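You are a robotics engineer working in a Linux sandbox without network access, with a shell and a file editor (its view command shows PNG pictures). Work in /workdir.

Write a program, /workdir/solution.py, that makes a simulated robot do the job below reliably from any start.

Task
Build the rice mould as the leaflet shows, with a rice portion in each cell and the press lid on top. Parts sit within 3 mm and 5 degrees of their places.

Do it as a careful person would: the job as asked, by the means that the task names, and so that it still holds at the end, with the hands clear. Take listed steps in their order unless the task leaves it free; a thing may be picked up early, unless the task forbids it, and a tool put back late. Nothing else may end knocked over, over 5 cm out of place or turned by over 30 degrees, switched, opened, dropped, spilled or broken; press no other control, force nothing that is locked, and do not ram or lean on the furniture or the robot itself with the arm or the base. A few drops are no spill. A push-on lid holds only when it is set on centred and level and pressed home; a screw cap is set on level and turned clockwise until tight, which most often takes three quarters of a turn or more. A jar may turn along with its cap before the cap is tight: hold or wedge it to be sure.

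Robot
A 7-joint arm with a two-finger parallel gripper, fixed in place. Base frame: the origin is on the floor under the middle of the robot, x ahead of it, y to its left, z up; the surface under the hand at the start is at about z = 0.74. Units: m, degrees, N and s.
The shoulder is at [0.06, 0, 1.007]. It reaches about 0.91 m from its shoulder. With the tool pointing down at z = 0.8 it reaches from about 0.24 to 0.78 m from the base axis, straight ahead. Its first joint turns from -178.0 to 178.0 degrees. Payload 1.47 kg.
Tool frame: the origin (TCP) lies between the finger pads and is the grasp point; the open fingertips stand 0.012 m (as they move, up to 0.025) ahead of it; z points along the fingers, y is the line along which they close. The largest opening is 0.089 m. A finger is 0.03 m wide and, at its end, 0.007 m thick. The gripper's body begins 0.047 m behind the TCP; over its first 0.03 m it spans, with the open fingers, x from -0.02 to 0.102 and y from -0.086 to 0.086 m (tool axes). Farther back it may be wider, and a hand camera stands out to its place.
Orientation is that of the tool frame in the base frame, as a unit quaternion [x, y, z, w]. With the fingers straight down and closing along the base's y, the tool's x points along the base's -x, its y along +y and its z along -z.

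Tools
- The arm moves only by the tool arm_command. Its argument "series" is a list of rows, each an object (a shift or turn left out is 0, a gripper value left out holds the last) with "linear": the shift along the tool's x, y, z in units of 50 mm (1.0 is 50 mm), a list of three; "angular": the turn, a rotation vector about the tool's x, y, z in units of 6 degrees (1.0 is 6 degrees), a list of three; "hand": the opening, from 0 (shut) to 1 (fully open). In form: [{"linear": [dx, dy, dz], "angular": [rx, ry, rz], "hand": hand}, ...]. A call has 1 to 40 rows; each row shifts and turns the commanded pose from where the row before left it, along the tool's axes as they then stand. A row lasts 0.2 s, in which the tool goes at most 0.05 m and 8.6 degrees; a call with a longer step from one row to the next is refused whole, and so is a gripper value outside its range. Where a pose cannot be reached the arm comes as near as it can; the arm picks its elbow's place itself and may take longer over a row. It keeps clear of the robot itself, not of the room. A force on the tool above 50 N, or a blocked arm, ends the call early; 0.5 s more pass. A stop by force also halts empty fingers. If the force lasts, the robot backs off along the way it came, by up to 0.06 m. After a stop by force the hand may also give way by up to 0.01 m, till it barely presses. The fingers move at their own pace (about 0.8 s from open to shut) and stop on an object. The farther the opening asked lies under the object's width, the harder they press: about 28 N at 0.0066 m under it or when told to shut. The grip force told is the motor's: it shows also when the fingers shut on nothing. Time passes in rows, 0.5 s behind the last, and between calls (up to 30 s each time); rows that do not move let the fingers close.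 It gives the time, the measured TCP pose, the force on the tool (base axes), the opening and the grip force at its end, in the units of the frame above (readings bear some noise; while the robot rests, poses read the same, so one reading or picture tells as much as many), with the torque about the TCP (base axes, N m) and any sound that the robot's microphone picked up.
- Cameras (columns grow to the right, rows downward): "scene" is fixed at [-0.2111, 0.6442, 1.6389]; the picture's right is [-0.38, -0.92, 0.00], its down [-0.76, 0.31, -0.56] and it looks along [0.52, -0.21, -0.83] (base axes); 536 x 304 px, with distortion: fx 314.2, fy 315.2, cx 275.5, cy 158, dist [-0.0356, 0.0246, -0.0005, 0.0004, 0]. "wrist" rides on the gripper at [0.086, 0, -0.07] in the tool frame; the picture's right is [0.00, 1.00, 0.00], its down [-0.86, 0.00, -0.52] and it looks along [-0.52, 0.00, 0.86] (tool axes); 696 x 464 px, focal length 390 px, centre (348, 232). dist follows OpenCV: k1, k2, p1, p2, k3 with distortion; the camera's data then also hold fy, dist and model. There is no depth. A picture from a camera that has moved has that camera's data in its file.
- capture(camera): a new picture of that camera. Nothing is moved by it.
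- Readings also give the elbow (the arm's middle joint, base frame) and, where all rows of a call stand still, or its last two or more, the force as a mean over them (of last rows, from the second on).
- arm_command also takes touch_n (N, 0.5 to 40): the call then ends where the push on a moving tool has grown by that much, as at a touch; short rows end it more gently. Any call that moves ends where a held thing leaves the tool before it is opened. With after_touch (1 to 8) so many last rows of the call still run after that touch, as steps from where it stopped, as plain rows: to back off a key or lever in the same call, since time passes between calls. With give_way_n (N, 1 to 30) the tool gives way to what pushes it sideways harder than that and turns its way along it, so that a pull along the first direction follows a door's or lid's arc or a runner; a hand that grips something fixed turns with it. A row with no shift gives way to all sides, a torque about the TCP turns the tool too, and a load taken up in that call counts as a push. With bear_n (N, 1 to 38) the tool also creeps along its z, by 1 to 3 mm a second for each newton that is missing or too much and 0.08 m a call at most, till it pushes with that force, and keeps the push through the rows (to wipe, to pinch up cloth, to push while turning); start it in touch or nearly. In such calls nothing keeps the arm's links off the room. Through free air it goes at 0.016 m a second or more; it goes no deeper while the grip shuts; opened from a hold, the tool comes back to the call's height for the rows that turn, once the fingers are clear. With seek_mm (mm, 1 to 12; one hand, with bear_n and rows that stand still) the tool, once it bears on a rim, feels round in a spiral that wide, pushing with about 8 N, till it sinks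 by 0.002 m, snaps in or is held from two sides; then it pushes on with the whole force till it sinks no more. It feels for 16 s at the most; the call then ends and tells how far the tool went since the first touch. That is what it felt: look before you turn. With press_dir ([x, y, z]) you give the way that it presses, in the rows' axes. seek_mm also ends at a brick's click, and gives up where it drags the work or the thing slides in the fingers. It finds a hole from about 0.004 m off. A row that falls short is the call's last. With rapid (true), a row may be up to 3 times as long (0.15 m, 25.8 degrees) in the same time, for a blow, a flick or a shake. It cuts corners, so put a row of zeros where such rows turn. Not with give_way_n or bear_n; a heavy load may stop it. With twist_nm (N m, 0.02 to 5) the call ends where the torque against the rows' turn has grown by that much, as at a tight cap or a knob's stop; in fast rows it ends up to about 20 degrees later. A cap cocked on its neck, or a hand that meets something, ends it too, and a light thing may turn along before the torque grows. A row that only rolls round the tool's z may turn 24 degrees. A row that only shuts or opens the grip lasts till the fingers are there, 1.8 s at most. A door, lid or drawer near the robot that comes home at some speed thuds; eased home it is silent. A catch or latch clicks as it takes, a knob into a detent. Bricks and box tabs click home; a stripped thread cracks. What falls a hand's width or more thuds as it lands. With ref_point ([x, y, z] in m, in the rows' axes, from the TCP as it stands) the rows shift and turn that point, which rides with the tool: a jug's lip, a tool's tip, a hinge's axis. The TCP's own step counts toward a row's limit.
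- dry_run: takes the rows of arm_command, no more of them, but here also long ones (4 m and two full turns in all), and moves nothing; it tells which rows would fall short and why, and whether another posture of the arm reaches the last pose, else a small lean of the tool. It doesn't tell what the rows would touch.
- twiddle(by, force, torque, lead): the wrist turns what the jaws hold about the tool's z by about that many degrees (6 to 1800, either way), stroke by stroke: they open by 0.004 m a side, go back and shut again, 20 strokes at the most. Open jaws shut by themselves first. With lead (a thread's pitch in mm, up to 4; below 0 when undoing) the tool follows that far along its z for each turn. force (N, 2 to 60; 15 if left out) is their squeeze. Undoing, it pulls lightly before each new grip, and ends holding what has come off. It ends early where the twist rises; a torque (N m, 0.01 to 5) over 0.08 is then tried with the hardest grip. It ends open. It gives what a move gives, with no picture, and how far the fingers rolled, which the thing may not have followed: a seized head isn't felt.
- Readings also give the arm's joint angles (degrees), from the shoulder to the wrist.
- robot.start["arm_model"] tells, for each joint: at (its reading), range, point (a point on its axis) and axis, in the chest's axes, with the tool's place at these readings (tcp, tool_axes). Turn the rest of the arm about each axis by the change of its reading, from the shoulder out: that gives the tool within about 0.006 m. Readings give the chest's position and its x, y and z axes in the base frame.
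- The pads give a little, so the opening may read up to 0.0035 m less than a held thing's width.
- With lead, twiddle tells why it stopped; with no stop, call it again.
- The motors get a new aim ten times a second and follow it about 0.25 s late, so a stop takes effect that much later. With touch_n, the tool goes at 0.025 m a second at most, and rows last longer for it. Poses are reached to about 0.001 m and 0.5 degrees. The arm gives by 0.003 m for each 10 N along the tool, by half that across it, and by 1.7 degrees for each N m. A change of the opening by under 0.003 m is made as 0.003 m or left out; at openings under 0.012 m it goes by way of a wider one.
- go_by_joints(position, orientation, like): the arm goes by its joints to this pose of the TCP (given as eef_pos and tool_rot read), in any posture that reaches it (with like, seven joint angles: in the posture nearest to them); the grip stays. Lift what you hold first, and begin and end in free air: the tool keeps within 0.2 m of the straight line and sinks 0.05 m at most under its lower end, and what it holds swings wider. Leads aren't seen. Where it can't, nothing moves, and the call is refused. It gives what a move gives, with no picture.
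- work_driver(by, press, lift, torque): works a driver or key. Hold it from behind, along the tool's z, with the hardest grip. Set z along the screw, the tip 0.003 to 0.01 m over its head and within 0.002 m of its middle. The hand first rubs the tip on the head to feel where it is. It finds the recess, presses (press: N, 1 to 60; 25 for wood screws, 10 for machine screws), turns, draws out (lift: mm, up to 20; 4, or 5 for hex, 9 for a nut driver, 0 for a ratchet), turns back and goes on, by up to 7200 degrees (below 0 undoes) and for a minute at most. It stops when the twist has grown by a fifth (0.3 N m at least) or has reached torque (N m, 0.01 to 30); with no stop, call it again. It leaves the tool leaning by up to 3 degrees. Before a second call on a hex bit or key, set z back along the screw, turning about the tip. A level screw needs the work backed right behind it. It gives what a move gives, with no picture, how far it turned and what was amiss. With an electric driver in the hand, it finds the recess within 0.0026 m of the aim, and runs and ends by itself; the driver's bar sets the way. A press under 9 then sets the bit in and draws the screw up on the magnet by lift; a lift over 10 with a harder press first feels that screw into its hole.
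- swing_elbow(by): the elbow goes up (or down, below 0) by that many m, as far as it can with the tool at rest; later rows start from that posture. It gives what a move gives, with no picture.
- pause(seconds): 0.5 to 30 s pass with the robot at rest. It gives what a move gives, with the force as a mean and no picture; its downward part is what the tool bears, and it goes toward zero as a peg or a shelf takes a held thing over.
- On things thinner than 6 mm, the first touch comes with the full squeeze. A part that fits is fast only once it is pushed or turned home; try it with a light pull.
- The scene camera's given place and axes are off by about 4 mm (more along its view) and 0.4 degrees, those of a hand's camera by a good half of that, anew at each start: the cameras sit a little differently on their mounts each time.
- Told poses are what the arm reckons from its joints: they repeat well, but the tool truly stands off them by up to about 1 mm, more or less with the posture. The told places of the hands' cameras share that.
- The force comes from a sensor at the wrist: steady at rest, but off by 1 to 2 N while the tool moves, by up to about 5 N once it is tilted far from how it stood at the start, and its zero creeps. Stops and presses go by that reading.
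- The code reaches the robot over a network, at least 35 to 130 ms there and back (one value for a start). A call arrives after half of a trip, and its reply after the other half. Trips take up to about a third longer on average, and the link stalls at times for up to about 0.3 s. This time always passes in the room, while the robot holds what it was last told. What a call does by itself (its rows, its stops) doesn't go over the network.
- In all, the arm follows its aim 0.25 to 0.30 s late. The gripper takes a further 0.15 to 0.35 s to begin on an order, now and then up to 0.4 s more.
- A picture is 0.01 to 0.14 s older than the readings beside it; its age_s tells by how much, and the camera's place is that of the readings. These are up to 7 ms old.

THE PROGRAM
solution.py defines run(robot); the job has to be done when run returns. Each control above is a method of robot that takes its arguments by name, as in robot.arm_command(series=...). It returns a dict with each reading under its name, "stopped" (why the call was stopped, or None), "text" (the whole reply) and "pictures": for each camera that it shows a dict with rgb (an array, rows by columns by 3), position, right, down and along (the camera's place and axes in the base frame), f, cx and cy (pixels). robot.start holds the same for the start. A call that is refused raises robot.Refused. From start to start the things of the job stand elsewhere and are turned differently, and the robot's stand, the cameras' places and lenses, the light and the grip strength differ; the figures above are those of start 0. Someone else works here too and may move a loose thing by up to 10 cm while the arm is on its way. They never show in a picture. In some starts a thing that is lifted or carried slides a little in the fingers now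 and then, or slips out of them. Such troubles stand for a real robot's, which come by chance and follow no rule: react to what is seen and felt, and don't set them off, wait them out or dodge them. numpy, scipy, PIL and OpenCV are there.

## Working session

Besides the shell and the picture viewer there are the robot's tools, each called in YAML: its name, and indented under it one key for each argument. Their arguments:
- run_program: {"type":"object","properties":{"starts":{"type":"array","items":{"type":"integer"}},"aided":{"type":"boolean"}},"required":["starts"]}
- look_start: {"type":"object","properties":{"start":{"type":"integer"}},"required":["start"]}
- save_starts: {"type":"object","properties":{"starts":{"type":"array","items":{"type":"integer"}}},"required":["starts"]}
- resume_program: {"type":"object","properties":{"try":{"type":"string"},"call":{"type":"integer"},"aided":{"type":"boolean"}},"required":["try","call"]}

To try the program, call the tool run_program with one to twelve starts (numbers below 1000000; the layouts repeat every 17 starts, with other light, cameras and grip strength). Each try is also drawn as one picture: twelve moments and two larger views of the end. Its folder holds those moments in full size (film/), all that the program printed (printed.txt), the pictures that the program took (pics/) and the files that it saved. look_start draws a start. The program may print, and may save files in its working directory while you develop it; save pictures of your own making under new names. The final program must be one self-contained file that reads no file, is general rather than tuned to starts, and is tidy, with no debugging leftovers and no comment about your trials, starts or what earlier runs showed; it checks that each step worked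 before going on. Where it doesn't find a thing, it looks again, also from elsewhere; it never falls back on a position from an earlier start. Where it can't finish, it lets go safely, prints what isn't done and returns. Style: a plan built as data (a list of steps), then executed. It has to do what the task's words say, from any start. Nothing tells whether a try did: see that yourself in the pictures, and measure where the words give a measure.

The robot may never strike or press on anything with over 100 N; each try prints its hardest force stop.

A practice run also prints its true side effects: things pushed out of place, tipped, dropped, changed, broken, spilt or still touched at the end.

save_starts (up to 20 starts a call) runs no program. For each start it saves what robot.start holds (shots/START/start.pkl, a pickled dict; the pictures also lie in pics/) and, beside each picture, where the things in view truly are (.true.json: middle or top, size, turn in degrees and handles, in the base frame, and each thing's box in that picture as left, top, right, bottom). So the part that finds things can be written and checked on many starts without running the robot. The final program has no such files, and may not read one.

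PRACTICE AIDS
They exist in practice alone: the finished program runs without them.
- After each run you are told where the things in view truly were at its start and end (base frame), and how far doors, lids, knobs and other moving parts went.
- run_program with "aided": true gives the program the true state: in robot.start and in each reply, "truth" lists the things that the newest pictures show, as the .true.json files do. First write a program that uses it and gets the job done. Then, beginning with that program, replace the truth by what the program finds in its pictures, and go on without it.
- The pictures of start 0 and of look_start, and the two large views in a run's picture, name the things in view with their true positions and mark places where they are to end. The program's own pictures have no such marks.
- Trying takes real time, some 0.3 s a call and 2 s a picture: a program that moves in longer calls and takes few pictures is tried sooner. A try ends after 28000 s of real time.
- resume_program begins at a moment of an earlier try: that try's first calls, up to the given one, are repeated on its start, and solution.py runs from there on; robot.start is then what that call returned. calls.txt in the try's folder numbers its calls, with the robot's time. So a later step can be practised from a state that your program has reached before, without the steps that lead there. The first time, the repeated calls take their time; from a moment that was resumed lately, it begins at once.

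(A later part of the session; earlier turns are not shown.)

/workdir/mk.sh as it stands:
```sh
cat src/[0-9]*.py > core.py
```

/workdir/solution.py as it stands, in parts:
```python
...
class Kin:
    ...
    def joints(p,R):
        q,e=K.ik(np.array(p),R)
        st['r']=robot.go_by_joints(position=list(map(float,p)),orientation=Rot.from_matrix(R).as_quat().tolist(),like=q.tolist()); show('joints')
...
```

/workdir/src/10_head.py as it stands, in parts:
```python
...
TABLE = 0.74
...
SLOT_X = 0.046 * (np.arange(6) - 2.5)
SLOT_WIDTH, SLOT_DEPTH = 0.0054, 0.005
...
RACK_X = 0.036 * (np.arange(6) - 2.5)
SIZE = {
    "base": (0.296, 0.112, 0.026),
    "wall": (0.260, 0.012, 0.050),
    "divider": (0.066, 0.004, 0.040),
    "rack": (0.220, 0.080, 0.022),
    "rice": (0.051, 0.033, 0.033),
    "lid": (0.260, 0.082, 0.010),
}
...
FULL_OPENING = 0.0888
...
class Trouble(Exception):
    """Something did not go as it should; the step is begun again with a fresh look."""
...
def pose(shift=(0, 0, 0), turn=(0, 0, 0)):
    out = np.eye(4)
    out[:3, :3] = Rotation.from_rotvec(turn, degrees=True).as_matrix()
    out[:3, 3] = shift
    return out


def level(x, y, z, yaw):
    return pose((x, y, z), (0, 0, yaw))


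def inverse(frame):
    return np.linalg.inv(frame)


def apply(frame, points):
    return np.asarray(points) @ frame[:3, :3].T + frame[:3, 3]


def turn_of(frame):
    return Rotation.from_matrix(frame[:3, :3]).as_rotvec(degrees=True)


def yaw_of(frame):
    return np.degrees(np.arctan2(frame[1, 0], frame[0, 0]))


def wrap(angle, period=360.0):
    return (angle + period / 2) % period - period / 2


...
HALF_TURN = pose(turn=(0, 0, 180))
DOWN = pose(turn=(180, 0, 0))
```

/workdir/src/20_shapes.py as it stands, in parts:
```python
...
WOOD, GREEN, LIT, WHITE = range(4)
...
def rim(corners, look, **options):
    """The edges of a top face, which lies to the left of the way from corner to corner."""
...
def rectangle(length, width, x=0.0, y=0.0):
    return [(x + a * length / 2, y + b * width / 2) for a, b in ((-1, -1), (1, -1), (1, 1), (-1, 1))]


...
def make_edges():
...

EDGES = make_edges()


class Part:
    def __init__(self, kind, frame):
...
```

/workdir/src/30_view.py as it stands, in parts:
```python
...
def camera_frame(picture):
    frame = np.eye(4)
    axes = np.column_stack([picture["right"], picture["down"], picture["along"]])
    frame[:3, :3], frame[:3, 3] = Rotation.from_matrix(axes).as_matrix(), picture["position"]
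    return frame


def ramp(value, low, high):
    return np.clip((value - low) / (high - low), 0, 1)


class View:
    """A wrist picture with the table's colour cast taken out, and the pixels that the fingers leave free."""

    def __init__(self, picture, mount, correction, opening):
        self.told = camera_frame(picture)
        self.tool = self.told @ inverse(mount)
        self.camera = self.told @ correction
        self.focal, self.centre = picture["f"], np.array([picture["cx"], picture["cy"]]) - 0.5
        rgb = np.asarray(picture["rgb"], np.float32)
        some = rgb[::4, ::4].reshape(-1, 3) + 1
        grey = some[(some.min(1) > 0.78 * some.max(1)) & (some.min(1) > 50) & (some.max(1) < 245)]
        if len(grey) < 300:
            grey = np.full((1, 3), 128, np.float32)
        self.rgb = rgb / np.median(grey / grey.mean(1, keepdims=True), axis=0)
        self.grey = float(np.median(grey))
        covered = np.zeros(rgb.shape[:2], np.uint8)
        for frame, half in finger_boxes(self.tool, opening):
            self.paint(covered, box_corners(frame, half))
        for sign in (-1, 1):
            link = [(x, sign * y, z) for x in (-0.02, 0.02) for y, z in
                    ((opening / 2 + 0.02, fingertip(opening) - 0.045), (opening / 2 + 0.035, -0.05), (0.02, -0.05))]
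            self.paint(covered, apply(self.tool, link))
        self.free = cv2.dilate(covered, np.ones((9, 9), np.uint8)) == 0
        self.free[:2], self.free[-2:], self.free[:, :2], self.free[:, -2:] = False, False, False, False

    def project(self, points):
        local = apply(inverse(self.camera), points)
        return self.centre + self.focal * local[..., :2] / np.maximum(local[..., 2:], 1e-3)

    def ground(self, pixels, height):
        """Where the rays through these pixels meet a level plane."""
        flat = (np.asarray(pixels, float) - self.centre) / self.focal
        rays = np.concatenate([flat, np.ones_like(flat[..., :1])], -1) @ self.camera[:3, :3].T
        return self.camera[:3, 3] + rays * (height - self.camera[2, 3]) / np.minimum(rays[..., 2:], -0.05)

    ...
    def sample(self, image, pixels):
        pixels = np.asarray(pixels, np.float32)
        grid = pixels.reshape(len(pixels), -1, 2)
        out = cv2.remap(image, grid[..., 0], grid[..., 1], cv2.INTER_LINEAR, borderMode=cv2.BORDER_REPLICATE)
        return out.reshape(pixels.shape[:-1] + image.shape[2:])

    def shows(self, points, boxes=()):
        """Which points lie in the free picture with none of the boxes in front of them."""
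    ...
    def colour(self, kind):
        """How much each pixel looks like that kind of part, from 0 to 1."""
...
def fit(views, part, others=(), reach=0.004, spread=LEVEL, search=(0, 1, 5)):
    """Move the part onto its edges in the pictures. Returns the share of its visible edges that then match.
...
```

```bash
cd /workdir; sed -i 's/"lid": (0.260, 0.082, 0.010)/"lid": (0.260, 0.082, 0.020)/; s/^HANDLE = .*/HANDLE = (0.100, 0.020, 0.028)/' src/10_head.py
python3 - <<'EOF'
s=open('src/10_head.py').read()
s=s.replace('DOWN = pose(turn=(180, 0, 0))\n','DOWN = pose(turn=(180, 0, 0))\nMOUNT = pose((0.0856, 0, -0.0703), (0, -31.14, 0)) @ pose(turn=(0, 0, 90))\n')
open('src/10_head.py','w').write(s)
s=open('src/30_view.py').read()
s=s.replace('picture, mount, correction','picture, correction').replace('inverse(mount)','inverse(MOUNT)')
open('src/30_view.py','w').write(s)
EOF
cat > src/40_find.py <<'EOF'

# ---------------------------------------------------------------- finding parts anywhere in a picture

class Plan:
    """A picture spread out on a level plane, as if seen from straight above."""

    def __init__(self, view, height, grain):
        rows, columns = view.free.shape
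        border = view.ground([(0, 0), (columns, 0), (0, rows), (columns, rows)], height)[:, :2]
        eye = view.camera[:2, 3]
        self.low = np.maximum(border.min(0), eye - 0.5)
        high = np.minimum(border.max(0), eye + 0.5)
        xs, ys = (np.arange(a, max(b, a + 2 * grain), grain) for a, b in zip(self.low, high))
        points = np.stack([*np.meshgrid(xs, ys), np.full((len(ys), len(xs)), height)], -1)
        self.pixels, self.view, self.grain = view.project(points), view, grain
        self.free = self.spread(view.free.astype(np.float32)) > 0.99

    def spread(self, image):
        return self.view.sample(image, self.pixels)

    def place(self, column, row):
        return self.low + self.grain * np.array([column, row])


def candidates(view, kind, height, count):
    """Level poses at which the outline of the part's top face lies best on edges of the part's colour."""
    plan = Plan(view, height, 0.002)
    rgb = cv2.GaussianBlur(plan.spread(cv2.GaussianBlur(view.rgb, (0, 0), 0.8)), (0, 0), 0.6)
    dx, dy = (cv2.Sobel(rgb, cv2.CV_32F, *order) / 8 for order in ((1, 0), (0, 1)))
    cosine, sine = (dx * dx - dy * dy).sum(2), 2 * (dx * dy).sum(2)
    strength = np.hypot(cosine, sine)
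    weight = cv2.dilate(plan.spread(view.colour(kind)), np.ones((5, 5))) * cv2.erode(plan.free.astype(np.uint8), np.ones((5, 5)))
    if not weight.any():
        return []
    cosine, sine = (weight * part / (strength + 60) for part in (cosine, sine))
    points = OUTLINES[kind]
    half = int(np.hypot(*SIZE[kind][:2]) / 2 / plan.grain) + 4
    best, best_yaw = np.zeros(weight.shape, np.float32), np.zeros(weight.shape)
    for yaw in np.arange(0, 180, 2.0):
        turned = pose(turn=(0, 0, yaw))
        cell = (apply(turned, points["at"])[:, :2] / plan.grain).round().astype(int) + half
        side = apply(turned, points["side"])
        score = 0
        for image, share in ((cosine, side[:, 0] ** 2 - side[:, 1] ** 2), (sine, 2 * side[:, 0] * side[:, 1])):
            kernel = np.zeros((2 * half + 1,) * 2, np.float32)
            np.add.at(kernel, (cell[:, 1], cell[:, 0]), share * points["weight"])
            score = score + cv2.filter2D(image, -1, cv2.GaussianBlur(kernel, (0, 0), 0.7), borderType=cv2.BORDER_CONSTANT)
        best_yaw[score > best] = yaw
        best = np.maximum(best, score)
    best /= points["weight"].sum()
    found = []
    while len(found) < count and best.max() > 0.12:
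        row, column = np.unravel_index(best.argmax(), best.shape)
        found.append(level(*plan.place(column, row), height, best_yaw[row, column]))
        along = np.array([np.cos(np.radians(best_yaw[row, column])), np.sin(np.radians(best_yaw[row, column]))]) * 15
        ends = [tuple(int(v) for v in np.array([column, row]) + sign * along) for sign in (-1, 1)]
        cv2.line(best, *ends, 0, 7)
    return found


def colour_share(view, part):
    """How much of the part's top face shows the part's colour, and how much of that face is in view."""
    length, width, _ = SIZE[part.kind]
    face = np.array([(a * length, b * width, 0) for a in np.linspace(-0.46, 0.46, 17) for b in (-0.2, 0.0, 0.25)])
    points = apply(part.frame, face)
    seen = view.shows(points)
    if not seen.any():
        return 0.0, 0.0
    return float(view.sample(view.colour(part.kind), view.project(points[seen])).mean()), float(seen.mean())


def slots_show(view, wall):
    """How much darker the wall's slots are than its top beside them."""
    at = np.array([(x, (SLOT_DEPTH - SIZE["wall"][1]) / 2, 0) for x in SLOT_X])
    points = apply(wall.frame, np.stack([at - 0.008 * X, at, at + 0.008 * X], 1))
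    seen = view.shows(points).all(1)
    if not seen.any():
        return 0.0
    light = view.sample(view.rgb, view.project(points[seen])).mean(2)
    return float(np.median(np.abs(np.log(light[:, [0, 2]].mean(1) / (light[:, 1] + 1)))))


def dividers_in(rack):
    return [Part("divider", rack.frame @ level(x, 0, 0.030, 90)) for x in RACK_X]


def search(view, kind, others=()):
    """All parts of that kind that stand on the table in this picture, the surest first, as (quality, part)."""
    found = []
    for frame in candidates(view, kind, TABLE + SIZE[kind][2], 10 if kind == "wall" else 4):
        for start in (frame, frame @ HALF_TURN) if kind == "wall" else (frame,):
            part = Part(kind, start)
            hidden_by = list(others) + (dividers_in(part) if kind == "rack" else [])
            quality = fit([view], part, hidden_by, reach=0.012)
            share, in_view = colour_share(view, part)
            if kind == "wall":
                quality *= ramp(slots_show(view, part), 0.03, 0.12)
            if quality > 0.55 and share > 0.6 and in_view > 0.55:
                found.append((quality * (0.5 + 0.5 * in_view), part))
    return distinct(found)


def distinct(found):
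    """The surest of each group of findings that overlap."""
    kept = []
    for quality, part in sorted(found, key=lambda item: -item[0]):
        length, width, _ = SIZE[part.kind]
        offsets = [np.abs((inverse(other.frame) @ part.frame)[:2, 3]) for _, other in kept]
        if not any(dx < 0.8 * length and dy < max(0.8 * width, 0.022) for dx, dy in offsets):
            kept.append((quality, part))
    return kept


def rice_mask(view):
    """Pixels of rice: pale, a little yellow, and grainy."""
    smooth = cv2.GaussianBlur(view.rgb, (0, 0), 1.0) + 4
    red, green, blue = np.log(smooth).transpose(2, 0, 1)
    pale = (red - green < 0.3) & (red - green > -0.12) & (red - blue > 0.06) & (green - blue < 0.33) & (smooth[..., 1] > 0.5 * view.grey)
    return (pale & view.free).astype(np.uint8)


def search_rice(view, height=TABLE + 0.020):
    """Rice portions that lie free and whole in this picture, as (quality, part)."""
    mask = rice_mask(view)
    size = 2 * int(0.004 * view.focal / (view.camera[2, 3] - height)) + 1
    disc = cv2.getStructuringElement(cv2.MORPH_ELLIPSE, (size, size))
    mask = cv2.morphologyEx(cv2.morphologyEx(mask, cv2.MORPH_CLOSE, np.ones((3, 3))), cv2.MORPH_OPEN, disc)
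    light = view.rgb.mean(2)
    grain = np.abs(cv2.GaussianBlur(light, (0, 0), 0.7) - cv2.GaussianBlur(light, (0, 0), 2.5))
    found = []
    for contour in cv2.findContours(mask, cv2.RETR_EXTERNAL, cv2.CHAIN_APPROX_NONE)[0]:
        outline = view.ground(cv2.convexHull(contour)[:, 0], height)
        moments = cv2.moments(outline[:, :2].astype(np.float32) * 1000)
        if not 700 < moments["m00"] < 3200:
            continue
        middle = np.array([moments["m10"] / moments["m00"] / 1000, moments["m01"] / moments["m00"] / 1000, height])
        ray = middle - view.camera[:3, 3]
        # The portion's height stretches its outline along the line of sight.
        lean = ray[:2] / ray[2]
        extent = np.array([[moments["mu20"], moments["mu11"]], [moments["mu11"], moments["mu02"]]]) / moments["m00"]
        values, axes = np.linalg.eigh(extent - 75 * np.outer(lean, lean))
        blob = cv2.drawContours(np.zeros_like(mask), [contour], 0, 1, -1)
        whole = view.free[cv2.dilate(blob, np.ones((5, 5))) > 0].all()
        inner = cv2.erode(blob, disc) > 0
        if whole and inner.any() and 45 < values[0] < 130 and 125 < values[1] < 290 and np.median(grain[inner]) > 1.5:
            frame = level(*middle[:2], height + SIZE["rice"][2] / 2, np.degrees(np.arctan2(axes[1, 1], axes[0, 1])))
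            found.append((1 / (1 + lean @ lean), Part("rice", frame)))
    return found

EOF
python3 - <<'EOF'
s=open('src/20_shapes.py').read()
s=s.replace("EDGES = make_edges()\n","""EDGES = make_edges()
OUTLINES = {kind: np.concatenate(rim(rectangle(*SIZE[kind][:2]), WOOD)) for kind in ("wall", "rack", "lid")}
OUTLINES["base"] = EDGES["base"]
""")
open('src/20_shapes.py','w').write(s)
EOF
cat > src/50_arm.py <<'EOF'

# ---------------------------------------------------------------- the arm

class Joints:
    """The arm's own model, to choose postures with the elbow up and to tell what is in reach."""

    def __init__(self, start):
        model = start["arm_model"]
        chest = np.array(start["chest position"])
        self.zero, self.limits = np.radians(model["at"]), np.array(model["range"])
        self.axes = np.array(model["axis"]) / np.linalg.norm(model["axis"], axis=1, keepdims=True)
        self.points = np.array(model["point"]) + chest
        self.tool = pose(np.array(model["tcp"]) + chest)
        self.tool[:3, :3] = Rotation.from_matrix(np.array(model["tool_axes"]).T).as_matrix()
        self.shoulder = self.points[1]
        self.full_stretch = np.linalg.norm(np.diff(self.points[[1, 3, 5]], axis=0), axis=1).sum()

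    def forward(self, angles):
        turns = Rotation.from_rotvec(self.axes * (angles - self.zero)[:, None]).as_matrix()
        frame, axes, points = np.eye(4), [], []
        for turn, axis, point in zip(turns, self.axes, self.points):
            axes.append(frame[:3, :3] @ axis)
            points.append(apply(frame, point))
            joint = np.eye(4)
            joint[:3, :3], joint[:3, 3] = turn, point - turn @ point
            frame = frame @ joint
        return frame @ self.tool, np.array(axes), np.array(points)

    def bearing(self, point):
        return np.degrees(np.arctan2(point[1] - self.shoulder[1], point[0] - self.shoulder[0]))

    def radius(self, point):
        return float(np.linalg.norm(point[:2] - self.shoulder[:2]))

    def at(self, bearing, radius, height):
        return np.array([*(self.shoulder[:2] + radius * level(0, 0, 0, bearing)[:2, 0]), height])

    def solve(self, target, swing):
        """Joint angles for the pose with the third joint at swing, or None if there are none with some margin."""
        bearing = self.bearing(target[:3, 3])
        angles = np.radians([bearing - swing, 10, swing, 90, 0, 75, wrap(bearing - yaw_of(target))])
        for _ in range(40):
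            tool, axes, points = self.forward(angles)
            miss = np.r_[target[:3, 3] - tool[:3, 3], 0.3 * np.radians(turn_of(target @ inverse(tool)))]
            if np.linalg.norm(miss) < 1e-4:
                degrees = np.degrees(angles)
                degrees[6] = wrap(degrees[6])
                inside = np.all((degrees > self.limits[:, 0] + 8) & (degrees < self.limits[:, 1] - 8))
                bent = np.linalg.norm(points[5] - self.shoulder) < self.full_stretch - 0.006
                return degrees if inside and bent else None
            slopes = np.vstack([np.cross(axes, tool[:3, 3] - points).T, 0.3 * axes.T])
            slopes[:, 2] = 0
            step = slopes.T @ np.linalg.solve(slopes @ slopes.T + 1e-4 * np.eye(6), miss)
            angles = angles + step * min(1.0, 0.4 / (np.abs(step).max() + 1e-9))
        return None

    def posture(self, target):
        for swing in (0, 30, -30, 60, -60):
            angles = self.solve(target, swing)
            if angles is not None:
                return angles
        return None

    def strain(self, *targets):
        """A cost for poses near the end of the last joint's range; infinite if one is out of reach."""
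        postures = [self.posture(target) for target in targets]
        if any(angles is None for angles in postures):
            return np.inf
        return sum(abs(angles[2]) + abs(angles[6]) / 20 + max(0.0, abs(angles[6]) - 130) for angles in postures)


class Arm:
    """Moves the tool and keeps track of the commanded pose, which each row builds on."""

    def __init__(self, robot):
        self.robot, self.joints = robot, Joints(robot.start)
        self.reading = robot.start
        self.aim = self.measured()
        self.correction = np.eye(4)
        self.offsets = [self.aim[:3, 3] - (camera_frame(robot.start["pictures"]["wrist"]) @ inverse(MOUNT))[:3, 3]]
        self.settled = self.free = True

    def measured(self):
        frame = pose(self.reading["eef_pos"])
        frame[:3, :3] = Rotation.from_quat(self.reading["tool_rot"]).as_matrix()
        return frame

    @property
    def offset(self):
        """The steady difference between the arm's own coordinates and those of its camera."""
        return pose(np.mean(self.offsets, axis=0))

    @property
    def tool(self):
        return inverse(self.offset) @ self.measured()

    @property
    def goal(self):
        return inverse(self.offset) @ self.aim

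    @property
    def opening(self):
        return self.reading["grip_width"]

    def run_rows(self, rows, aims, **options):
        """Send rows. Returns why they were cut short, or None."""
        before = self.aim
        self.reading = self.robot.arm_command(series=rows, **options)
        self.settled, self.free, stopped = False, not options, self.reading["stopped"]
        self.aim = aims[-1]
        if stopped or "bear_n" in options:
            now = self.measured()
            self.aim = now
            if stopped and "as was asked" in stopped:
                line = np.array([before] + aims)[:, :3, 3]
                line = np.concatenate([np.linspace(a, b, 40) for a, b in zip(line, line[1:])])
                nearest = np.linalg.norm(line - now[:3, 3], axis=1).argmin()
                self.aim = aims[nearest // 40].copy()
                self.aim[:3, 3] = line[nearest]
        return stopped

    def move(self, *targets, step=0.04, turn=7.0, opening=None, rest=0, **options):
        """Go through these tool poses in straight lines, step metres and turn degrees a row at most."""
        aims, last = [], self.aim
        for target in targets:
            target = self.offset @ target
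            change = inverse(last) @ target
            count = int(np.ceil(max(np.linalg.norm(change[:3, 3]) / step, np.linalg.norm(turn_of(change)) / turn, 1e-6)))
            aims += [last @ pose(change[:3, 3] * k / count, turn_of(change) * k / count) for k in range(1, count + 1)]
            last = target
        aims += [last] * rest
        for first in range(0, len(aims), 40):
            batch = aims[first:first + 40]
            changes = [inverse(a) @ b for a, b in zip([self.aim] + batch, batch)]
            rows = [{"linear": (c[:3, 3] / 0.05).tolist(), "angular": (turn_of(c) / 6).tolist()} for c in changes]
            if opening is not None:
                rows[0]["hand"] = min(opening / FULL_OPENING, 1.0)
            stopped = self.run_rows(rows, batch, **options)
            if stopped:
                return stopped
        self.settled = rest >= 2
        return None

    def grip(self, opening):
        self.run_rows([{"hand": min(opening / FULL_OPENING, 1.0)}], [self.aim])

    def swing(self, target):
        """Go to the pose by the joints, into the posture with the elbow up."""
        target = self.offset @ target
        angles = self.joints.posture(target)
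        if angles is None:
            raise Trouble("a pose is out of reach")
        self.reading = self.robot.go_by_joints(position=target[:3, 3].tolist(), like=angles.tolist(),
                                               orientation=Rotation.from_matrix(target[:3, :3]).as_quat().tolist())
        self.settled, self.free, self.aim = False, True, target
        if self.reading["stopped"]:
            self.aim = self.measured()
            raise Trouble("the arm was stopped on its way: " + self.reading["stopped"])

    def look(self):
        if not self.settled:
            self.reading, self.settled = self.robot.pause(seconds=0.5), True
        view = View(self.robot.capture(camera="wrist")["pictures"]["wrist"], self.correction, self.opening)
        self.offsets.append(self.measured()[:3, 3] - view.tool[:3, 3])
        return view

EOF
sh mk.sh; python3 -c "
import core as C; print(C.MOUNT.round(4))"
cat > x_survey.py <<'EOF'

def run(robot):
    arm=Arm(robot); J=arm.joints
    sc=robot.start['pictures']['scene']; mid=sc['position']+sc['along']*(TABLE-sc['position'][2])/sc['along'][2]
    b0=J.bearing(mid); print('bearing',b0,mid)
    for db in (-44,-15,15,44):
        cam=J.at(b0+db,0.56,1.20)
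        T=pose(cam,(0,0,b0+db))@DOWN@pose(turn=(0,24,0))@pose(-MOUNT[:3,3])
        arm.swing(T); v=arm.look(); d=inverse(arm.aim)@arm.measured()
        print(arm.reading['t'],(d[:3,3]*1000).round(2),(turn_of(inverse(arm.aim)@v.tool)).round(2),(arm.offsets[-1]*1000).round(2),arm.reading['joint angles'])
EOF
cat core.py x_survey.py > solution.py
```

```text
[[ 0.     -0.8559 -0.5171  0.0856]
 [ 1.      0.      0.      0.    ]
 [ 0.     -0.5171  0.8559 -0.0703]
 [ 0.      0.      0.      1.    ]]
```

run_program:
  starts: [0,1,3,6,7,9,10,12]

```text
start 0: the program ran to its end; ended at 14 s after 12 calls; force stops 0; side effects: none; picture: runs/007_start0/film.png
truly, at the start (base frame, m): mould base middle [0.353, 0.315, 0.753], turned -56.0 degrees; slotted wall middle [0.33, 0.713, 0.765], turned -55.0 degrees; slotted wall middle [0.261, 0.631, 0.765], turned 149.0 degrees; divider middle [0.121, 0.64, 0.772], turned -46.0 degrees; divider middle [0.146, 0.614, 0.772], turned -46.0 degrees; divider middle [0.171, 0.588, 0.772], turned -46.0 degrees; divider middle [0.196, 0.562, 0.772], turned -46.0 degrees; divider middle [0.221, 0.536, 0.772], turned -46.0 degrees; divider middle [0.246, 0.51, 0.772], turned -46.0 degrees; rice portion middle [0.645, 0.139, 0.76], turned -18.0 degrees; rice portion middle [0.711, 0.117, 0.76], turned -18.0 degrees; rice portion middle [0.778, 0.096, 0.76], turned -18.0 degrees; rice portion middle [0.703, 0.206, 0.76], turned -18.0 degrees; rice portion middle [0.77, 0.185, 0.76], turned -18.0 degrees; press lid middle [0.536, 0.483, 0.764], turned 118.0 degrees; red tray middle [0.724, 0.156, 0.745], turned -18.0 degrees
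truly, at the end (base frame, m): mould base middle [0.353, 0.315, 0.753], turned -56.0 degrees; slotted wall middle [0.33, 0.713, 0.765], turned -55.0 degrees; slotted wall middle [0.261, 0.631, 0.765], turned 149.0 degrees; divider middle [0.121, 0.64, 0.772], turned -46.0 degrees; divider middle [0.146, 0.614, 0.772], turned -46.0 degrees; divider middle [0.171, 0.588, 0.772], turned -46.0 degrees; divider middle [0.196, 0.562, 0.772], turned -46.0 degrees; divider middle [0.221, 0.536, 0.772], turned -46.0 degrees; divider middle [0.246, 0.51, 0.772], turned -46.0 degrees; rice portion middle [0.645, 0.139, 0.76], turned -18.0 degrees; rice portion middle [0.711, 0.117, 0.76], turned -18.0 degrees; rice portion middle [0.778, 0.096, 0.76], turned -18.0 degrees; rice portion middle [0.703, 0.206, 0.76], turned -18.0 degrees; rice portion middle [0.77, 0.185, 0.76], turned -18.0 degrees; press lid middle [0.536, 0.483, 0.764], turned 118.0 degrees; divider rack middle [0.183, 0.575, 0.751], turned -46.0 degrees
bearing 54.16528919126244 [0.35667215 0.41082126 0.74      ]
4.8 [ 0.35  0.06 -0.08] [-0.07 -0.08 -0.22] [-0.2   0.18 -0.13] [8.6, -12.2, 1.5, 116.3, 0.2, 51.9, -0.3]
7.9 [0.13 1.67 0.07] [-0.03  0.21  0.02] [-0.43  0.1  -0.08] [37.9, -12.3, 1.1, 116.6, 0.2, 51.5, -0.2]
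11.1 [-0.12  0.84  0.38] [0.09 0.08 0.04] [-0.64  0.08  0.  ] [66.8, -12.2, 2.0, 116.5, 0.7, 51.7, -0.5]
14.3 [0.29 0.96 0.15] [-0.07 -0.06 -0.15] [-0.56  0.06 -0.11] [94.5, -12.1, 3.3, 116.2, 0.9, 52.0, -0.8]

start 1: the program ran to its end; ended at 14 s after 12 calls; force stops 0; side effects: none; picture: runs/007_start1/film.png
truly, at the start (base frame, m): mould base middle [0.38, 0.035, 0.753], turned -142.0 degrees; slotted wall middle [0.673, 0.37, 0.765], turned -74.0 degrees; slotted wall middle [0.585, 0.39, 0.765], turned 95.0 degrees; divider middle [0.407, 0.403, 0.772], turned -84.0 degrees; divider middle [0.411, 0.367, 0.772], turned -84.0 degrees; divider middle [0.415, 0.332, 0.772], turned -84.0 degrees; divider middle [0.419, 0.296, 0.772], turned -84.0 degrees; divider middle [0.423, 0.26, 0.772], turned -84.0 degrees; divider middle [0.427, 0.224, 0.772], turned -84.0 degrees; rice portion middle [0.587, -0.19, 0.76], turned -124.0 degrees; rice portion middle [0.547, -0.248, 0.76], turned -124.0 degrees; rice portion middle [0.508, -0.305, 0.76], turned -124.0 degrees; rice portion middle [0.635, -0.265, 0.76], turned -124.0 degrees; rice portion middle [0.596, -0.322, 0.76], turned -124.0 degrees; press lid middle [0.628, 0.047, 0.764], turned -104.0 degrees; red tray middle [0.581, -0.271, 0.745], turned -124.0 degrees
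truly, at the end (base frame, m): mould base middle [0.38, 0.035, 0.753], turned -142.0 degrees; slotted wall middle [0.673, 0.37, 0.765], turned -74.0 degrees; slotted wall middle [0.585, 0.39, 0.765], turned 95.0 degrees; divider middle [0.407, 0.403, 0.772], turned -84.0 degrees; divider middle [0.411, 0.367, 0.772], turned -84.0 degrees; divider middle [0.415, 0.332, 0.772], turned -84.0 degrees; divider middle [0.419, 0.296, 0.772], turned -84.0 degrees; divider middle [0.423, 0.26, 0.772], turned -84.0 degrees; divider middle [0.427, 0.224, 0.772], turned -84.0 degrees; rice portion middle [0.587, -0.19, 0.76], turned -124.0 degrees; rice portion middle [0.547, -0.248, 0.76], turned -124.0 degrees; rice portion middle [0.508, -0.305, 0.76], turned -124.0 degrees; rice portion middle [0.635, -0.265, 0.76], turned -124.0 degrees; rice portion middle [0.596, -0.322, 0.76], turned -124.0 degrees; press lid middle [0.628, 0.047, 0.764], turned -104.0 degrees; divider rack middle [0.417, 0.314, 0.751], turned -84.0 degrees
bearing 5.455952961039012 [0.61201001 0.05284335 0.74      ]
4.7 [ 0.19  0.15 -0.4 ] [ 0.09 -0.05  0.  ] [ 0.29  0.04 -0.01] [-37.3, -12.2, -1.1, 116.3, -0.3, 51.8, 0.3]
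7.3 [ 0.46 -0.1   0.1 ] [-0.11 -0.16  0.21] [0.25 0.34 0.  ] [-9.7, -12.0, 0.3, 116.1, -0.3, 52.0, 0.5]
10.7 [0.35 0.74 0.15] [-0.03  0.24  0.21] [ 0.29  0.23 -0.06] [19.3, -12.2, 1.0, 116.5, 0.2, 51.5, 0.1]
14.0 [ 0.21  1.55 -0.6 ] [ 0.19  0.21 -0.09] [ 0.09 -0.05  0.02] [48.0, -12.2, 1.1, 116.4, 0.6, 51.7, -0.7]

start 3: the program ran to its end; ended at 14 s after 12 calls; force stops 0; side effects: none; picture: runs/007_start3/film.png
truly, at the start (base frame, m): mould base middle [0.493, -0.064, 0.753], turned 10.0 degrees; slotted wall middle [0.716, 0.339, 0.765], turned -90.0 degrees; slotted wall middle [0.615, 0.339, 0.765], turned 74.0 degrees; divider middle [0.457, 0.39, 0.772], turned -77.0 degrees; divider middle [0.466, 0.355, 0.772], turned -77.0 degrees; divider middle [0.474, 0.32, 0.772], turned -77.0 degrees; divider middle [0.482, 0.285, 0.772], turned -77.0 degrees; divider middle [0.491, 0.25, 0.772], turned -77.0 degrees; divider middle [0.499, 0.215, 0.772], turned -77.0 degrees; rice portion middle [0.537, -0.236, 0.76], turned -91.0 degrees; rice portion middle [0.536, -0.306, 0.76], turned -91.0 degrees; rice portion middle [0.535, -0.376, 0.76], turned -91.0 degrees; rice portion middle [0.618, -0.272, 0.76], turned -91.0 degrees; rice portion middle [0.617, -0.342, 0.76], turned -91.0 degrees; press lid middle [0.585, 0.105, 0.764], turned -10.0 degrees; red tray middle [0.577, -0.307, 0.745], turned -91.0 degrees
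truly, at the end (base frame, m): mould base middle [0.493, -0.064, 0.753], turned 10.0 degrees; slotted wall middle [0.716, 0.339, 0.765], turned -90.0 degrees; slotted wall middle [0.615, 0.339, 0.765], turned 74.0 degrees; divider middle [0.457, 0.39, 0.772], turned -77.0 degrees; divider middle [0.466, 0.355, 0.772], turned -77.0 degrees; divider middle [0.474, 0.32, 0.772], turned -77.0 degrees; divider middle [0.482, 0.285, 0.772], turned -77.0 degrees; divider middle [0.491, 0.25, 0.772], turned -77.0 degrees; divider middle [0.499, 0.215, 0.772], turned -77.0 degrees; rice portion middle [0.537, -0.236, 0.76], turned -91.0 degrees; rice portion middle [0.536, -0.306, 0.76], turned -91.0 degrees; rice portion middle [0.535, -0.376, 0.76], turned -91.0 degrees; rice portion middle [0.618, -0.272, 0.76], turned -91.0 degrees; rice portion middle [0.617, -0.342, 0.76], turned -91.0 degrees; press lid middle [0.585, 0.105, 0.764], turned -10.0 degrees; divider rack middle [0.478, 0.302, 0.751], turned -77.0 degrees
bearing 6.164290399377412 [0.53495866 0.05118673 0.74      ]
4.8 [-0.09  0.03  0.21] [ 0.35  0.01 -0.14] [-0.67  0.11 -0.05] [-37.7, -12.2, -0.3, 116.5, 0.3, 51.8, -0.4]
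8.2 [-0.09  0.5   0.47] [ 0.15  0.05 -0.06] [-0.58  0.3  -0.12] [-9.1, -12.2, 0.2, 116.5, 0.2, 51.8, -0.2]
11.7 [-0.06  1.18  0.26] [-0.09 -0.05 -0.08] [-0.84  0.26 -0.11] [20.6, -12.1, 0.5, 116.3, 0.0, 52.0, -0.1]
14.2 [-0.43  0.66 -0.46] [-0.1   0.06  0.12] [-0.95 -0.13 -0.  ] [48.9, -12.3, 1.1, 116.5, 0.3, 51.8, 0.0]

start 6: the program ran to its end; ended at 13 s after 12 calls; force stops 0; side effects: none; picture: runs/007_start6/film.png
truly, at the start (base frame, m): mould base middle [0.534, 0.026, 0.753], turned -22.0 degrees; slotted wall middle [0.853, 0.356, 0.765], turned -112.0 degrees; slotted wall middle [0.735, 0.375, 0.765], turned 89.0 degrees; divider middle [0.602, 0.425, 0.772], turned -127.0 degrees; divider middle [0.58, 0.396, 0.772], turned -127.0 degrees; divider middle [0.559, 0.367, 0.772], turned -127.0 degrees; divider middle [0.538, 0.338, 0.772], turned -127.0 degrees; divider middle [0.516, 0.309, 0.772], turned -127.0 degrees; divider middle [0.495, 0.28, 0.772], turned -127.0 degrees; rice portion middle [0.667, -0.174, 0.76], turned -110.0 degrees; rice portion middle [0.642, -0.24, 0.76], turned -110.0 degrees; rice portion middle [0.618, -0.305, 0.76], turned -110.0 degrees; rice portion middle [0.731, -0.235, 0.76], turned -110.0 degrees; rice portion middle [0.707, -0.301, 0.76], turned -110.0 degrees; press lid middle [0.785, 0.081, 0.764], turned -82.0 degrees; red tray middle [0.681, -0.254, 0.745], turned -110.0 degrees
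truly, at the end (base frame, m): mould base middle [0.534, 0.026, 0.753], turned -22.0 degrees; slotted wall middle [0.853, 0.356, 0.765], turned -112.0 degrees; slotted wall middle [0.735, 0.375, 0.765], turned 89.0 degrees; divider middle [0.602, 0.425, 0.772], turned -127.0 degrees; divider middle [0.58, 0.396, 0.772], turned -127.0 degrees; divider middle [0.559, 0.367, 0.772], turned -127.0 degrees; divider middle [0.538, 0.338, 0.772], turned -127.0 degrees; divider middle [0.516, 0.309, 0.772], turned -127.0 degrees; divider middle [0.495, 0.28, 0.772], turned -127.0 degrees; rice portion middle [0.667, -0.174, 0.76], turned -110.0 degrees; rice portion middle [0.642, -0.24, 0.76], turned -110.0 degrees; rice portion middle [0.618, -0.305, 0.76], turned -110.0 degrees; rice portion middle [0.731, -0.235, 0.76], turned -110.0 degrees; rice portion middle [0.707, -0.301, 0.76], turned -110.0 degrees; press lid middle [0.785, 0.081, 0.764], turned -82.0 degrees; divider rack middle [0.548, 0.353, 0.751], turned -127.0 degrees
bearing 4.647363832407935 [0.64845845 0.04792775 0.74      ]
4.9 [-0.33 -0.03  0.14] [ 0.09 -0.08  0.2 ] [-0.09 -0.56 -0.23] [-36.2, -12.1, -2.9, 116.3, -0.8, 51.8, 0.7]
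7.5 [-0.01  0.09  0.59] [ 0.16 -0.19 -0.11] [-0.09 -0.7  -0.12] [-11.0, -12.0, 0.5, 116.2, 0.3, 52.0, -0.5]
10.2 [ 0.39 -0.33  0.22] [ 0.09 -0.14  0.13] [-0.05 -0.72  0.12] [19.8, -12.0, -0.1, 116.2, 0.0, 52.0, 0.1]
12.7 [-0.33 -0.29 -0.04] [-0.23  0.11  0.2 ] [-0.04 -0.92  0.04] [46.6, -12.3, 2.0, 116.6, 0.2, 51.7, 0.1]

start 7: the program ran to its end; ended at 14 s after 12 calls; force stops 0; side effects: none; picture: runs/007_start7/film.png
truly, at the start (base frame, m): mould base middle [0.59, 0.057, 0.753], turned 12.0 degrees; slotted wall middle [0.632, 0.408, 0.765], turned -84.0 degrees; slotted wall middle [0.587, 0.359, 0.765], turned 92.0 degrees; divider middle [0.509, 0.46, 0.772], turned -107.0 degrees; divider middle [0.498, 0.425, 0.772], turned -107.0 degrees; divider middle [0.488, 0.391, 0.772], turned -107.0 degrees; divider middle [0.477, 0.356, 0.772], turned -107.0 degrees; divider middle [0.466, 0.322, 0.772], turned -107.0 degrees; divider middle [0.455, 0.288, 0.772], turned -107.0 degrees; rice portion middle [0.516, -0.163, 0.76], turned -63.0 degrees; rice portion middle [0.547, -0.226, 0.76], turned -63.0 degrees; rice portion middle [0.578, -0.289, 0.76], turned -63.0 degrees; rice portion middle [0.605, -0.158, 0.76], turned -63.0 degrees; rice portion middle [0.636, -0.221, 0.76], turned -63.0 degrees; press lid middle [0.723, 0.342, 0.764], turned 84.0 degrees; divider rack middle [0.482, 0.374, 0.751], turned -107.0 degrees
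truly, at the end (base frame, m): mould base middle [0.59, 0.057, 0.753], turned 12.0 degrees; slotted wall middle [0.632, 0.408, 0.765], turned -84.0 degrees; slotted wall middle [0.587, 0.359, 0.765], turned 92.0 degrees; divider middle [0.509, 0.46, 0.772], turned -107.0 degrees; divider middle [0.498, 0.425, 0.772], turned -107.0 degrees; divider middle [0.488, 0.391, 0.772], turned -107.0 degrees; divider middle [0.477, 0.356, 0.772], turned -107.0 degrees; divider middle [0.466, 0.322, 0.772], turned -107.0 degrees; divider middle [0.455, 0.288, 0.772], turned -107.0 degrees; rice portion middle [0.516, -0.163, 0.76], turned -63.0 degrees; rice portion middle [0.547, -0.226, 0.76], turned -63.0 degrees; rice portion middle [0.578, -0.289, 0.76], turned -63.0 degrees; rice portion middle [0.605, -0.158, 0.76], turned -63.0 degrees; rice portion middle [0.636, -0.221, 0.76], turned -63.0 degrees; press lid middle [0.723, 0.342, 0.764], turned 84.0 degrees; divider rack middle [0.482, 0.374, 0.751], turned -107.0 degrees
bearing 19.271482534911154 [0.54809784 0.17059171 0.74      ]
4.4 [ 0.26  0.31 -0.31] [-0.11  0.02 -0.23] [-0.28 -0.09  0.16] [-24.4, -12.2, -0.4, 116.4, -0.1, 51.8, -0.2]
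7.9 [0.03 0.9  0.25] [ 0.08  0.2  -0.14] [-0.39 -0.32 -0.09] [4.2, -12.4, -0.1, 116.8, 0.3, 51.4, -0.4]
10.7 [-0.41  0.9   0.  ] [-0.37 -0.16  0.11] [-0.53 -0.28 -0.2 ] [34.3, -12.3, 0.0, 116.5, -0.4, 51.9, 0.4]
13.4 [-1.04  0.23 -0.12] [ 0.11 -0.17  0.12] [-0.57 -0.27 -0.21] [62.8, -12.4, 0.4, 116.6, 0.3, 51.9, -0.1]

start 9: the program ran to its end; ended at 14 s after 12 calls; force stops 0; side effects: none; picture: runs/007_start9/film.png
truly, at the start (base frame, m): mould base middle [0.671, -0.049, 0.753], turned -100.0 degrees; slotted wall middle [0.893, 0.226, 0.765], turned -88.0 degrees; slotted wall middle [0.811, 0.294, 0.765], turned 68.0 degrees; divider middle [0.662, 0.341, 0.772], turned -96.0 degrees; divider middle [0.659, 0.305, 0.772], turned -96.0 degrees; divider middle [0.655, 0.269, 0.772], turned -96.0 degrees; divider middle [0.651, 0.234, 0.772], turned -96.0 degrees; divider middle [0.647, 0.198, 0.772], turned -96.0 degrees; divider middle [0.644, 0.162, 0.772], turned -96.0 degrees; rice portion middle [0.545, -0.293, 0.76], turned -87.0 degrees; rice portion middle [0.548, -0.363, 0.76], turned -87.0 degrees; rice portion middle [0.552, -0.433, 0.76], turned -87.0 degrees; rice portion middle [0.628, -0.324, 0.76], turned -87.0 degrees; rice portion middle [0.632, -0.394, 0.76], turned -87.0 degrees; press lid middle [0.86, -0.074, 0.764], turned -95.0 degrees
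truly, at the end (base frame, m): mould base middle [0.671, -0.049, 0.753], turned -100.0 degrees; slotted wall middle [0.893, 0.226, 0.765], turned -88.0 degrees; slotted wall middle [0.811, 0.294, 0.765], turned 68.0 degrees; divider middle [0.662, 0.341, 0.772], turned -96.0 degrees; divider middle [0.659, 0.305, 0.772], turned -96.0 degrees; divider middle [0.655, 0.269, 0.772], turned -96.0 degrees; divider middle [0.651, 0.234, 0.772], turned -96.0 degrees; divider middle [0.647, 0.198, 0.772], turned -96.0 degrees; divider middle [0.644, 0.162, 0.772], turned -96.0 degrees; rice portion middle [0.545, -0.293, 0.76], turned -87.0 degrees; rice portion middle [0.548, -0.363, 0.76], turned -87.0 degrees; rice portion middle [0.552, -0.433, 0.76], turned -87.0 degrees; rice portion middle [0.628, -0.324, 0.76], turned -87.0 degrees; rice portion middle [0.632, -0.394, 0.76], turned -87.0 degrees; press lid middle [0.86, -0.074, 0.764], turned -95.0 degrees; divider rack middle [0.653, 0.251, 0.751], turned -96.0 degrees
bearing 0.24852065352081612 [0.64232174 0.00262584 0.74      ]
4.5 [-0.03  0.18  0.18] [-0.06  0.22 -0.06] [ 0.07  0.27 -0.17] [-38.8, -12.4, -4.3, 116.8, -1.5, 51.5, 1.2]
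8.0 [0.32 1.14 0.12] [ 0.03 -0.05  0.02] [-0.06  0.79 -0.11] [-14.7, -12.1, -0.1, 116.3, 0.1, 51.9, -0.1]
10.8 [-1.22  0.93 -0.1 ] [-0.08 -0.09  0.11] [-0.28  0.52 -0.14] [14.8, -12.3, 0.4, 116.5, 0.1, 51.8, 0.1]
14.2 [-0.35  0.73  0.19] [-0.08 -0.21  0.07] [-0.21  0.66  0.06] [42.8, -12.0, 1.3, 116.2, 0.3, 52.0, -0.2]

start 10: the program ran to its end; ended at 14 s after 12 calls; force stops 0; side effects: none; picture: runs/007_start10/film.png
truly, at the start (base frame, m): mould base middle [0.526, -0.09, 0.753], turned -50.0 degrees; slotted wall middle [0.766, 0.162, 0.765], turned -93.0 degrees; slotted wall middle [0.718, 0.193, 0.765], turned 88.0 degrees; divider middle [0.512, 0.285, 0.772], turned -61.0 degrees; divider middle [0.53, 0.253, 0.772], turned -61.0 degrees; divider middle [0.548, 0.222, 0.772], turned -61.0 degrees; divider middle [0.565, 0.19, 0.772], turned -61.0 degrees; divider middle [0.583, 0.159, 0.772], turned -61.0 degrees; divider middle [0.601, 0.128, 0.772], turned -61.0 degrees; rice portion middle [0.555, -0.38, 0.76], turned -74.0 degrees; rice portion middle [0.575, -0.448, 0.76], turned -74.0 degrees; rice portion middle [0.594, -0.515, 0.76], turned -74.0 degrees; rice portion middle [0.644, -0.391, 0.76], turned -74.0 degrees; rice portion middle [0.663, -0.458, 0.76], turned -74.0 degrees; press lid middle [0.815, -0.126, 0.764], turned -101.0 degrees; divider rack middle [0.556, 0.206, 0.751], turned -61.0 degrees
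truly, at the end (base frame, m): mould base middle [0.526, -0.09, 0.753], turned -50.0 degrees; slotted wall middle [0.766, 0.162, 0.765], turned -93.0 degrees; slotted wall middle [0.718, 0.193, 0.765], turned 88.0 degrees; divider middle [0.512, 0.285, 0.772], turned -61.0 degrees; divider middle [0.53, 0.253, 0.772], turned -61.0 degrees; divider middle [0.548, 0.222, 0.772], turned -61.0 degrees; divider middle [0.565, 0.19, 0.772], turned -61.0 degrees; divider middle [0.583, 0.159, 0.772], turned -61.0 degrees; divider middle [0.601, 0.128, 0.772], turned -61.0 degrees; rice portion middle [0.555, -0.38, 0.76], turned -74.0 degrees; rice portion middle [0.575, -0.448, 0.76], turned -74.0 degrees; rice portion middle [0.594, -0.515, 0.76], turned -74.0 degrees; rice portion middle [0.644, -0.391, 0.76], turned -74.0 degrees; rice portion middle [0.663, -0.458, 0.76], turned -74.0 degrees; press lid middle [0.815, -0.126, 0.764], turned -101.0 degrees; divider rack middle [0.556, 0.206, 0.751], turned -61.0 degrees
bearing -8.447781336134685 [ 0.61292689 -0.08203521  0.74      ]
4.8 [0.35 0.51 0.35] [ 0.17  0.09 -0.07] [-0.34 -0.26  0.42] [-52.2, -12.0, -0.4, 116.3, 0.1, 51.8, -0.2]
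7.4 [-0.45  0.07 -0.12] [ 0.05 -0.06 -0.14] [-0.53 -0.24 -0.02] [-24.1, -12.1, 0.5, 116.2, 0.3, 52.1, -0.3]
10.9 [ 0.18  1.13 -0.1 ] [0.   0.24 0.04] [-0.32 -0.35 -0.06] [6.2, -12.4, 0.2, 116.6, 0.2, 51.6, -0.2]
14.3 [-0.18  1.74  0.25] [-0.23  0.18 -0.1 ] [-0.44 -0.5  -0.01] [36.1, -12.4, -0.6, 116.7, -0.3, 51.5, 0.1]

start 12: the program ran to its end; ended at 13 s after 12 calls; force stops 0; side effects: none; picture: runs/007_start12/film.png
truly, at the start (base frame, m): mould base middle [0.513, 0.063, 0.753], turned -95.0 degrees; slotted wall middle [0.637, 0.331, 0.765], turned -97.0 degrees; slotted wall middle [0.585, 0.365, 0.765], turned 90.0 degrees; divider middle [0.396, 0.43, 0.772], turned -57.0 degrees; divider middle [0.416, 0.4, 0.772], turned -57.0 degrees; divider middle [0.436, 0.37, 0.772], turned -57.0 degrees; divider middle [0.456, 0.34, 0.772], turned -57.0 degrees; divider middle [0.476, 0.31, 0.772], turned -57.0 degrees; divider middle [0.495, 0.28, 0.772], turned -57.0 degrees; rice portion middle [0.463, -0.183, 0.76], turned -83.0 degrees; rice portion middle [0.472, -0.252, 0.76], turned -83.0 degrees; rice portion middle [0.481, -0.322, 0.76], turned -83.0 degrees; rice portion middle [0.548, -0.207, 0.76], turned -83.0 degrees; rice portion middle [0.557, -0.276, 0.76], turned -83.0 degrees; press lid middle [0.71, -0.03, 0.764], turned 90.0 degrees; divider rack middle [0.446, 0.355, 0.751], turned -57.0 degrees
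truly, at the end (base frame, m): mould base middle [0.513, 0.063, 0.753], turned -95.0 degrees; slotted wall middle [0.637, 0.331, 0.765], turned -97.0 degrees; slotted wall middle [0.585, 0.365, 0.765], turned 90.0 degrees; divider middle [0.396, 0.43, 0.772], turned -57.0 degrees; divider middle [0.416, 0.4, 0.772], turned -57.0 degrees; divider middle [0.436, 0.37, 0.772], turned -57.0 degrees; divider middle [0.456, 0.34, 0.772], turned -57.0 degrees; divider middle [0.476, 0.31, 0.772], turned -57.0 degrees; divider middle [0.495, 0.28, 0.772], turned -57.0 degrees; rice portion middle [0.463, -0.183, 0.76], turned -83.0 degrees; rice portion middle [0.472, -0.252, 0.76], turned -83.0 degrees; rice portion middle [0.481, -0.322, 0.76], turned -83.0 degrees; rice portion middle [0.548, -0.207, 0.76], turned -83.0 degrees; rice portion middle [0.557, -0.276, 0.76], turned -83.0 degrees; press lid middle [0.71, -0.03, 0.764], turned 90.0 degrees; divider rack middle [0.446, 0.355, 0.751], turned -57.0 degrees
bearing 11.448771522126911 [0.55746092 0.10060596 0.74      ]
4.4 [ 0.11 -0.42  0.34] [ 0.25 -0.08 -0.02] [ 0.49 -0.1   0.07] [-30.8, -12.0, -1.6, 116.2, -0.2, 51.8, 0.1]
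6.9 [0.13 0.07 0.11] [-0.13 -0.08  0.12] [ 0.45 -0.11 -0.03] [-3.3, -12.0, -0.2, 116.2, -0.3, 51.8, 0.3]
10.1 [0.61 0.45 0.17] [0.19 0.   0.15] [ 0.52 -0.02  0.04] [24.7, -12.0, 1.4, 116.2, 0.7, 51.8, -0.5]
12.7 [-0.2   1.28  0.57] [ 0.21 -0.06 -0.01] [ 0.19 -0.1  -0.01] [53.9, -12.1, 1.0, 116.3, 0.7, 51.8, -0.8]
```

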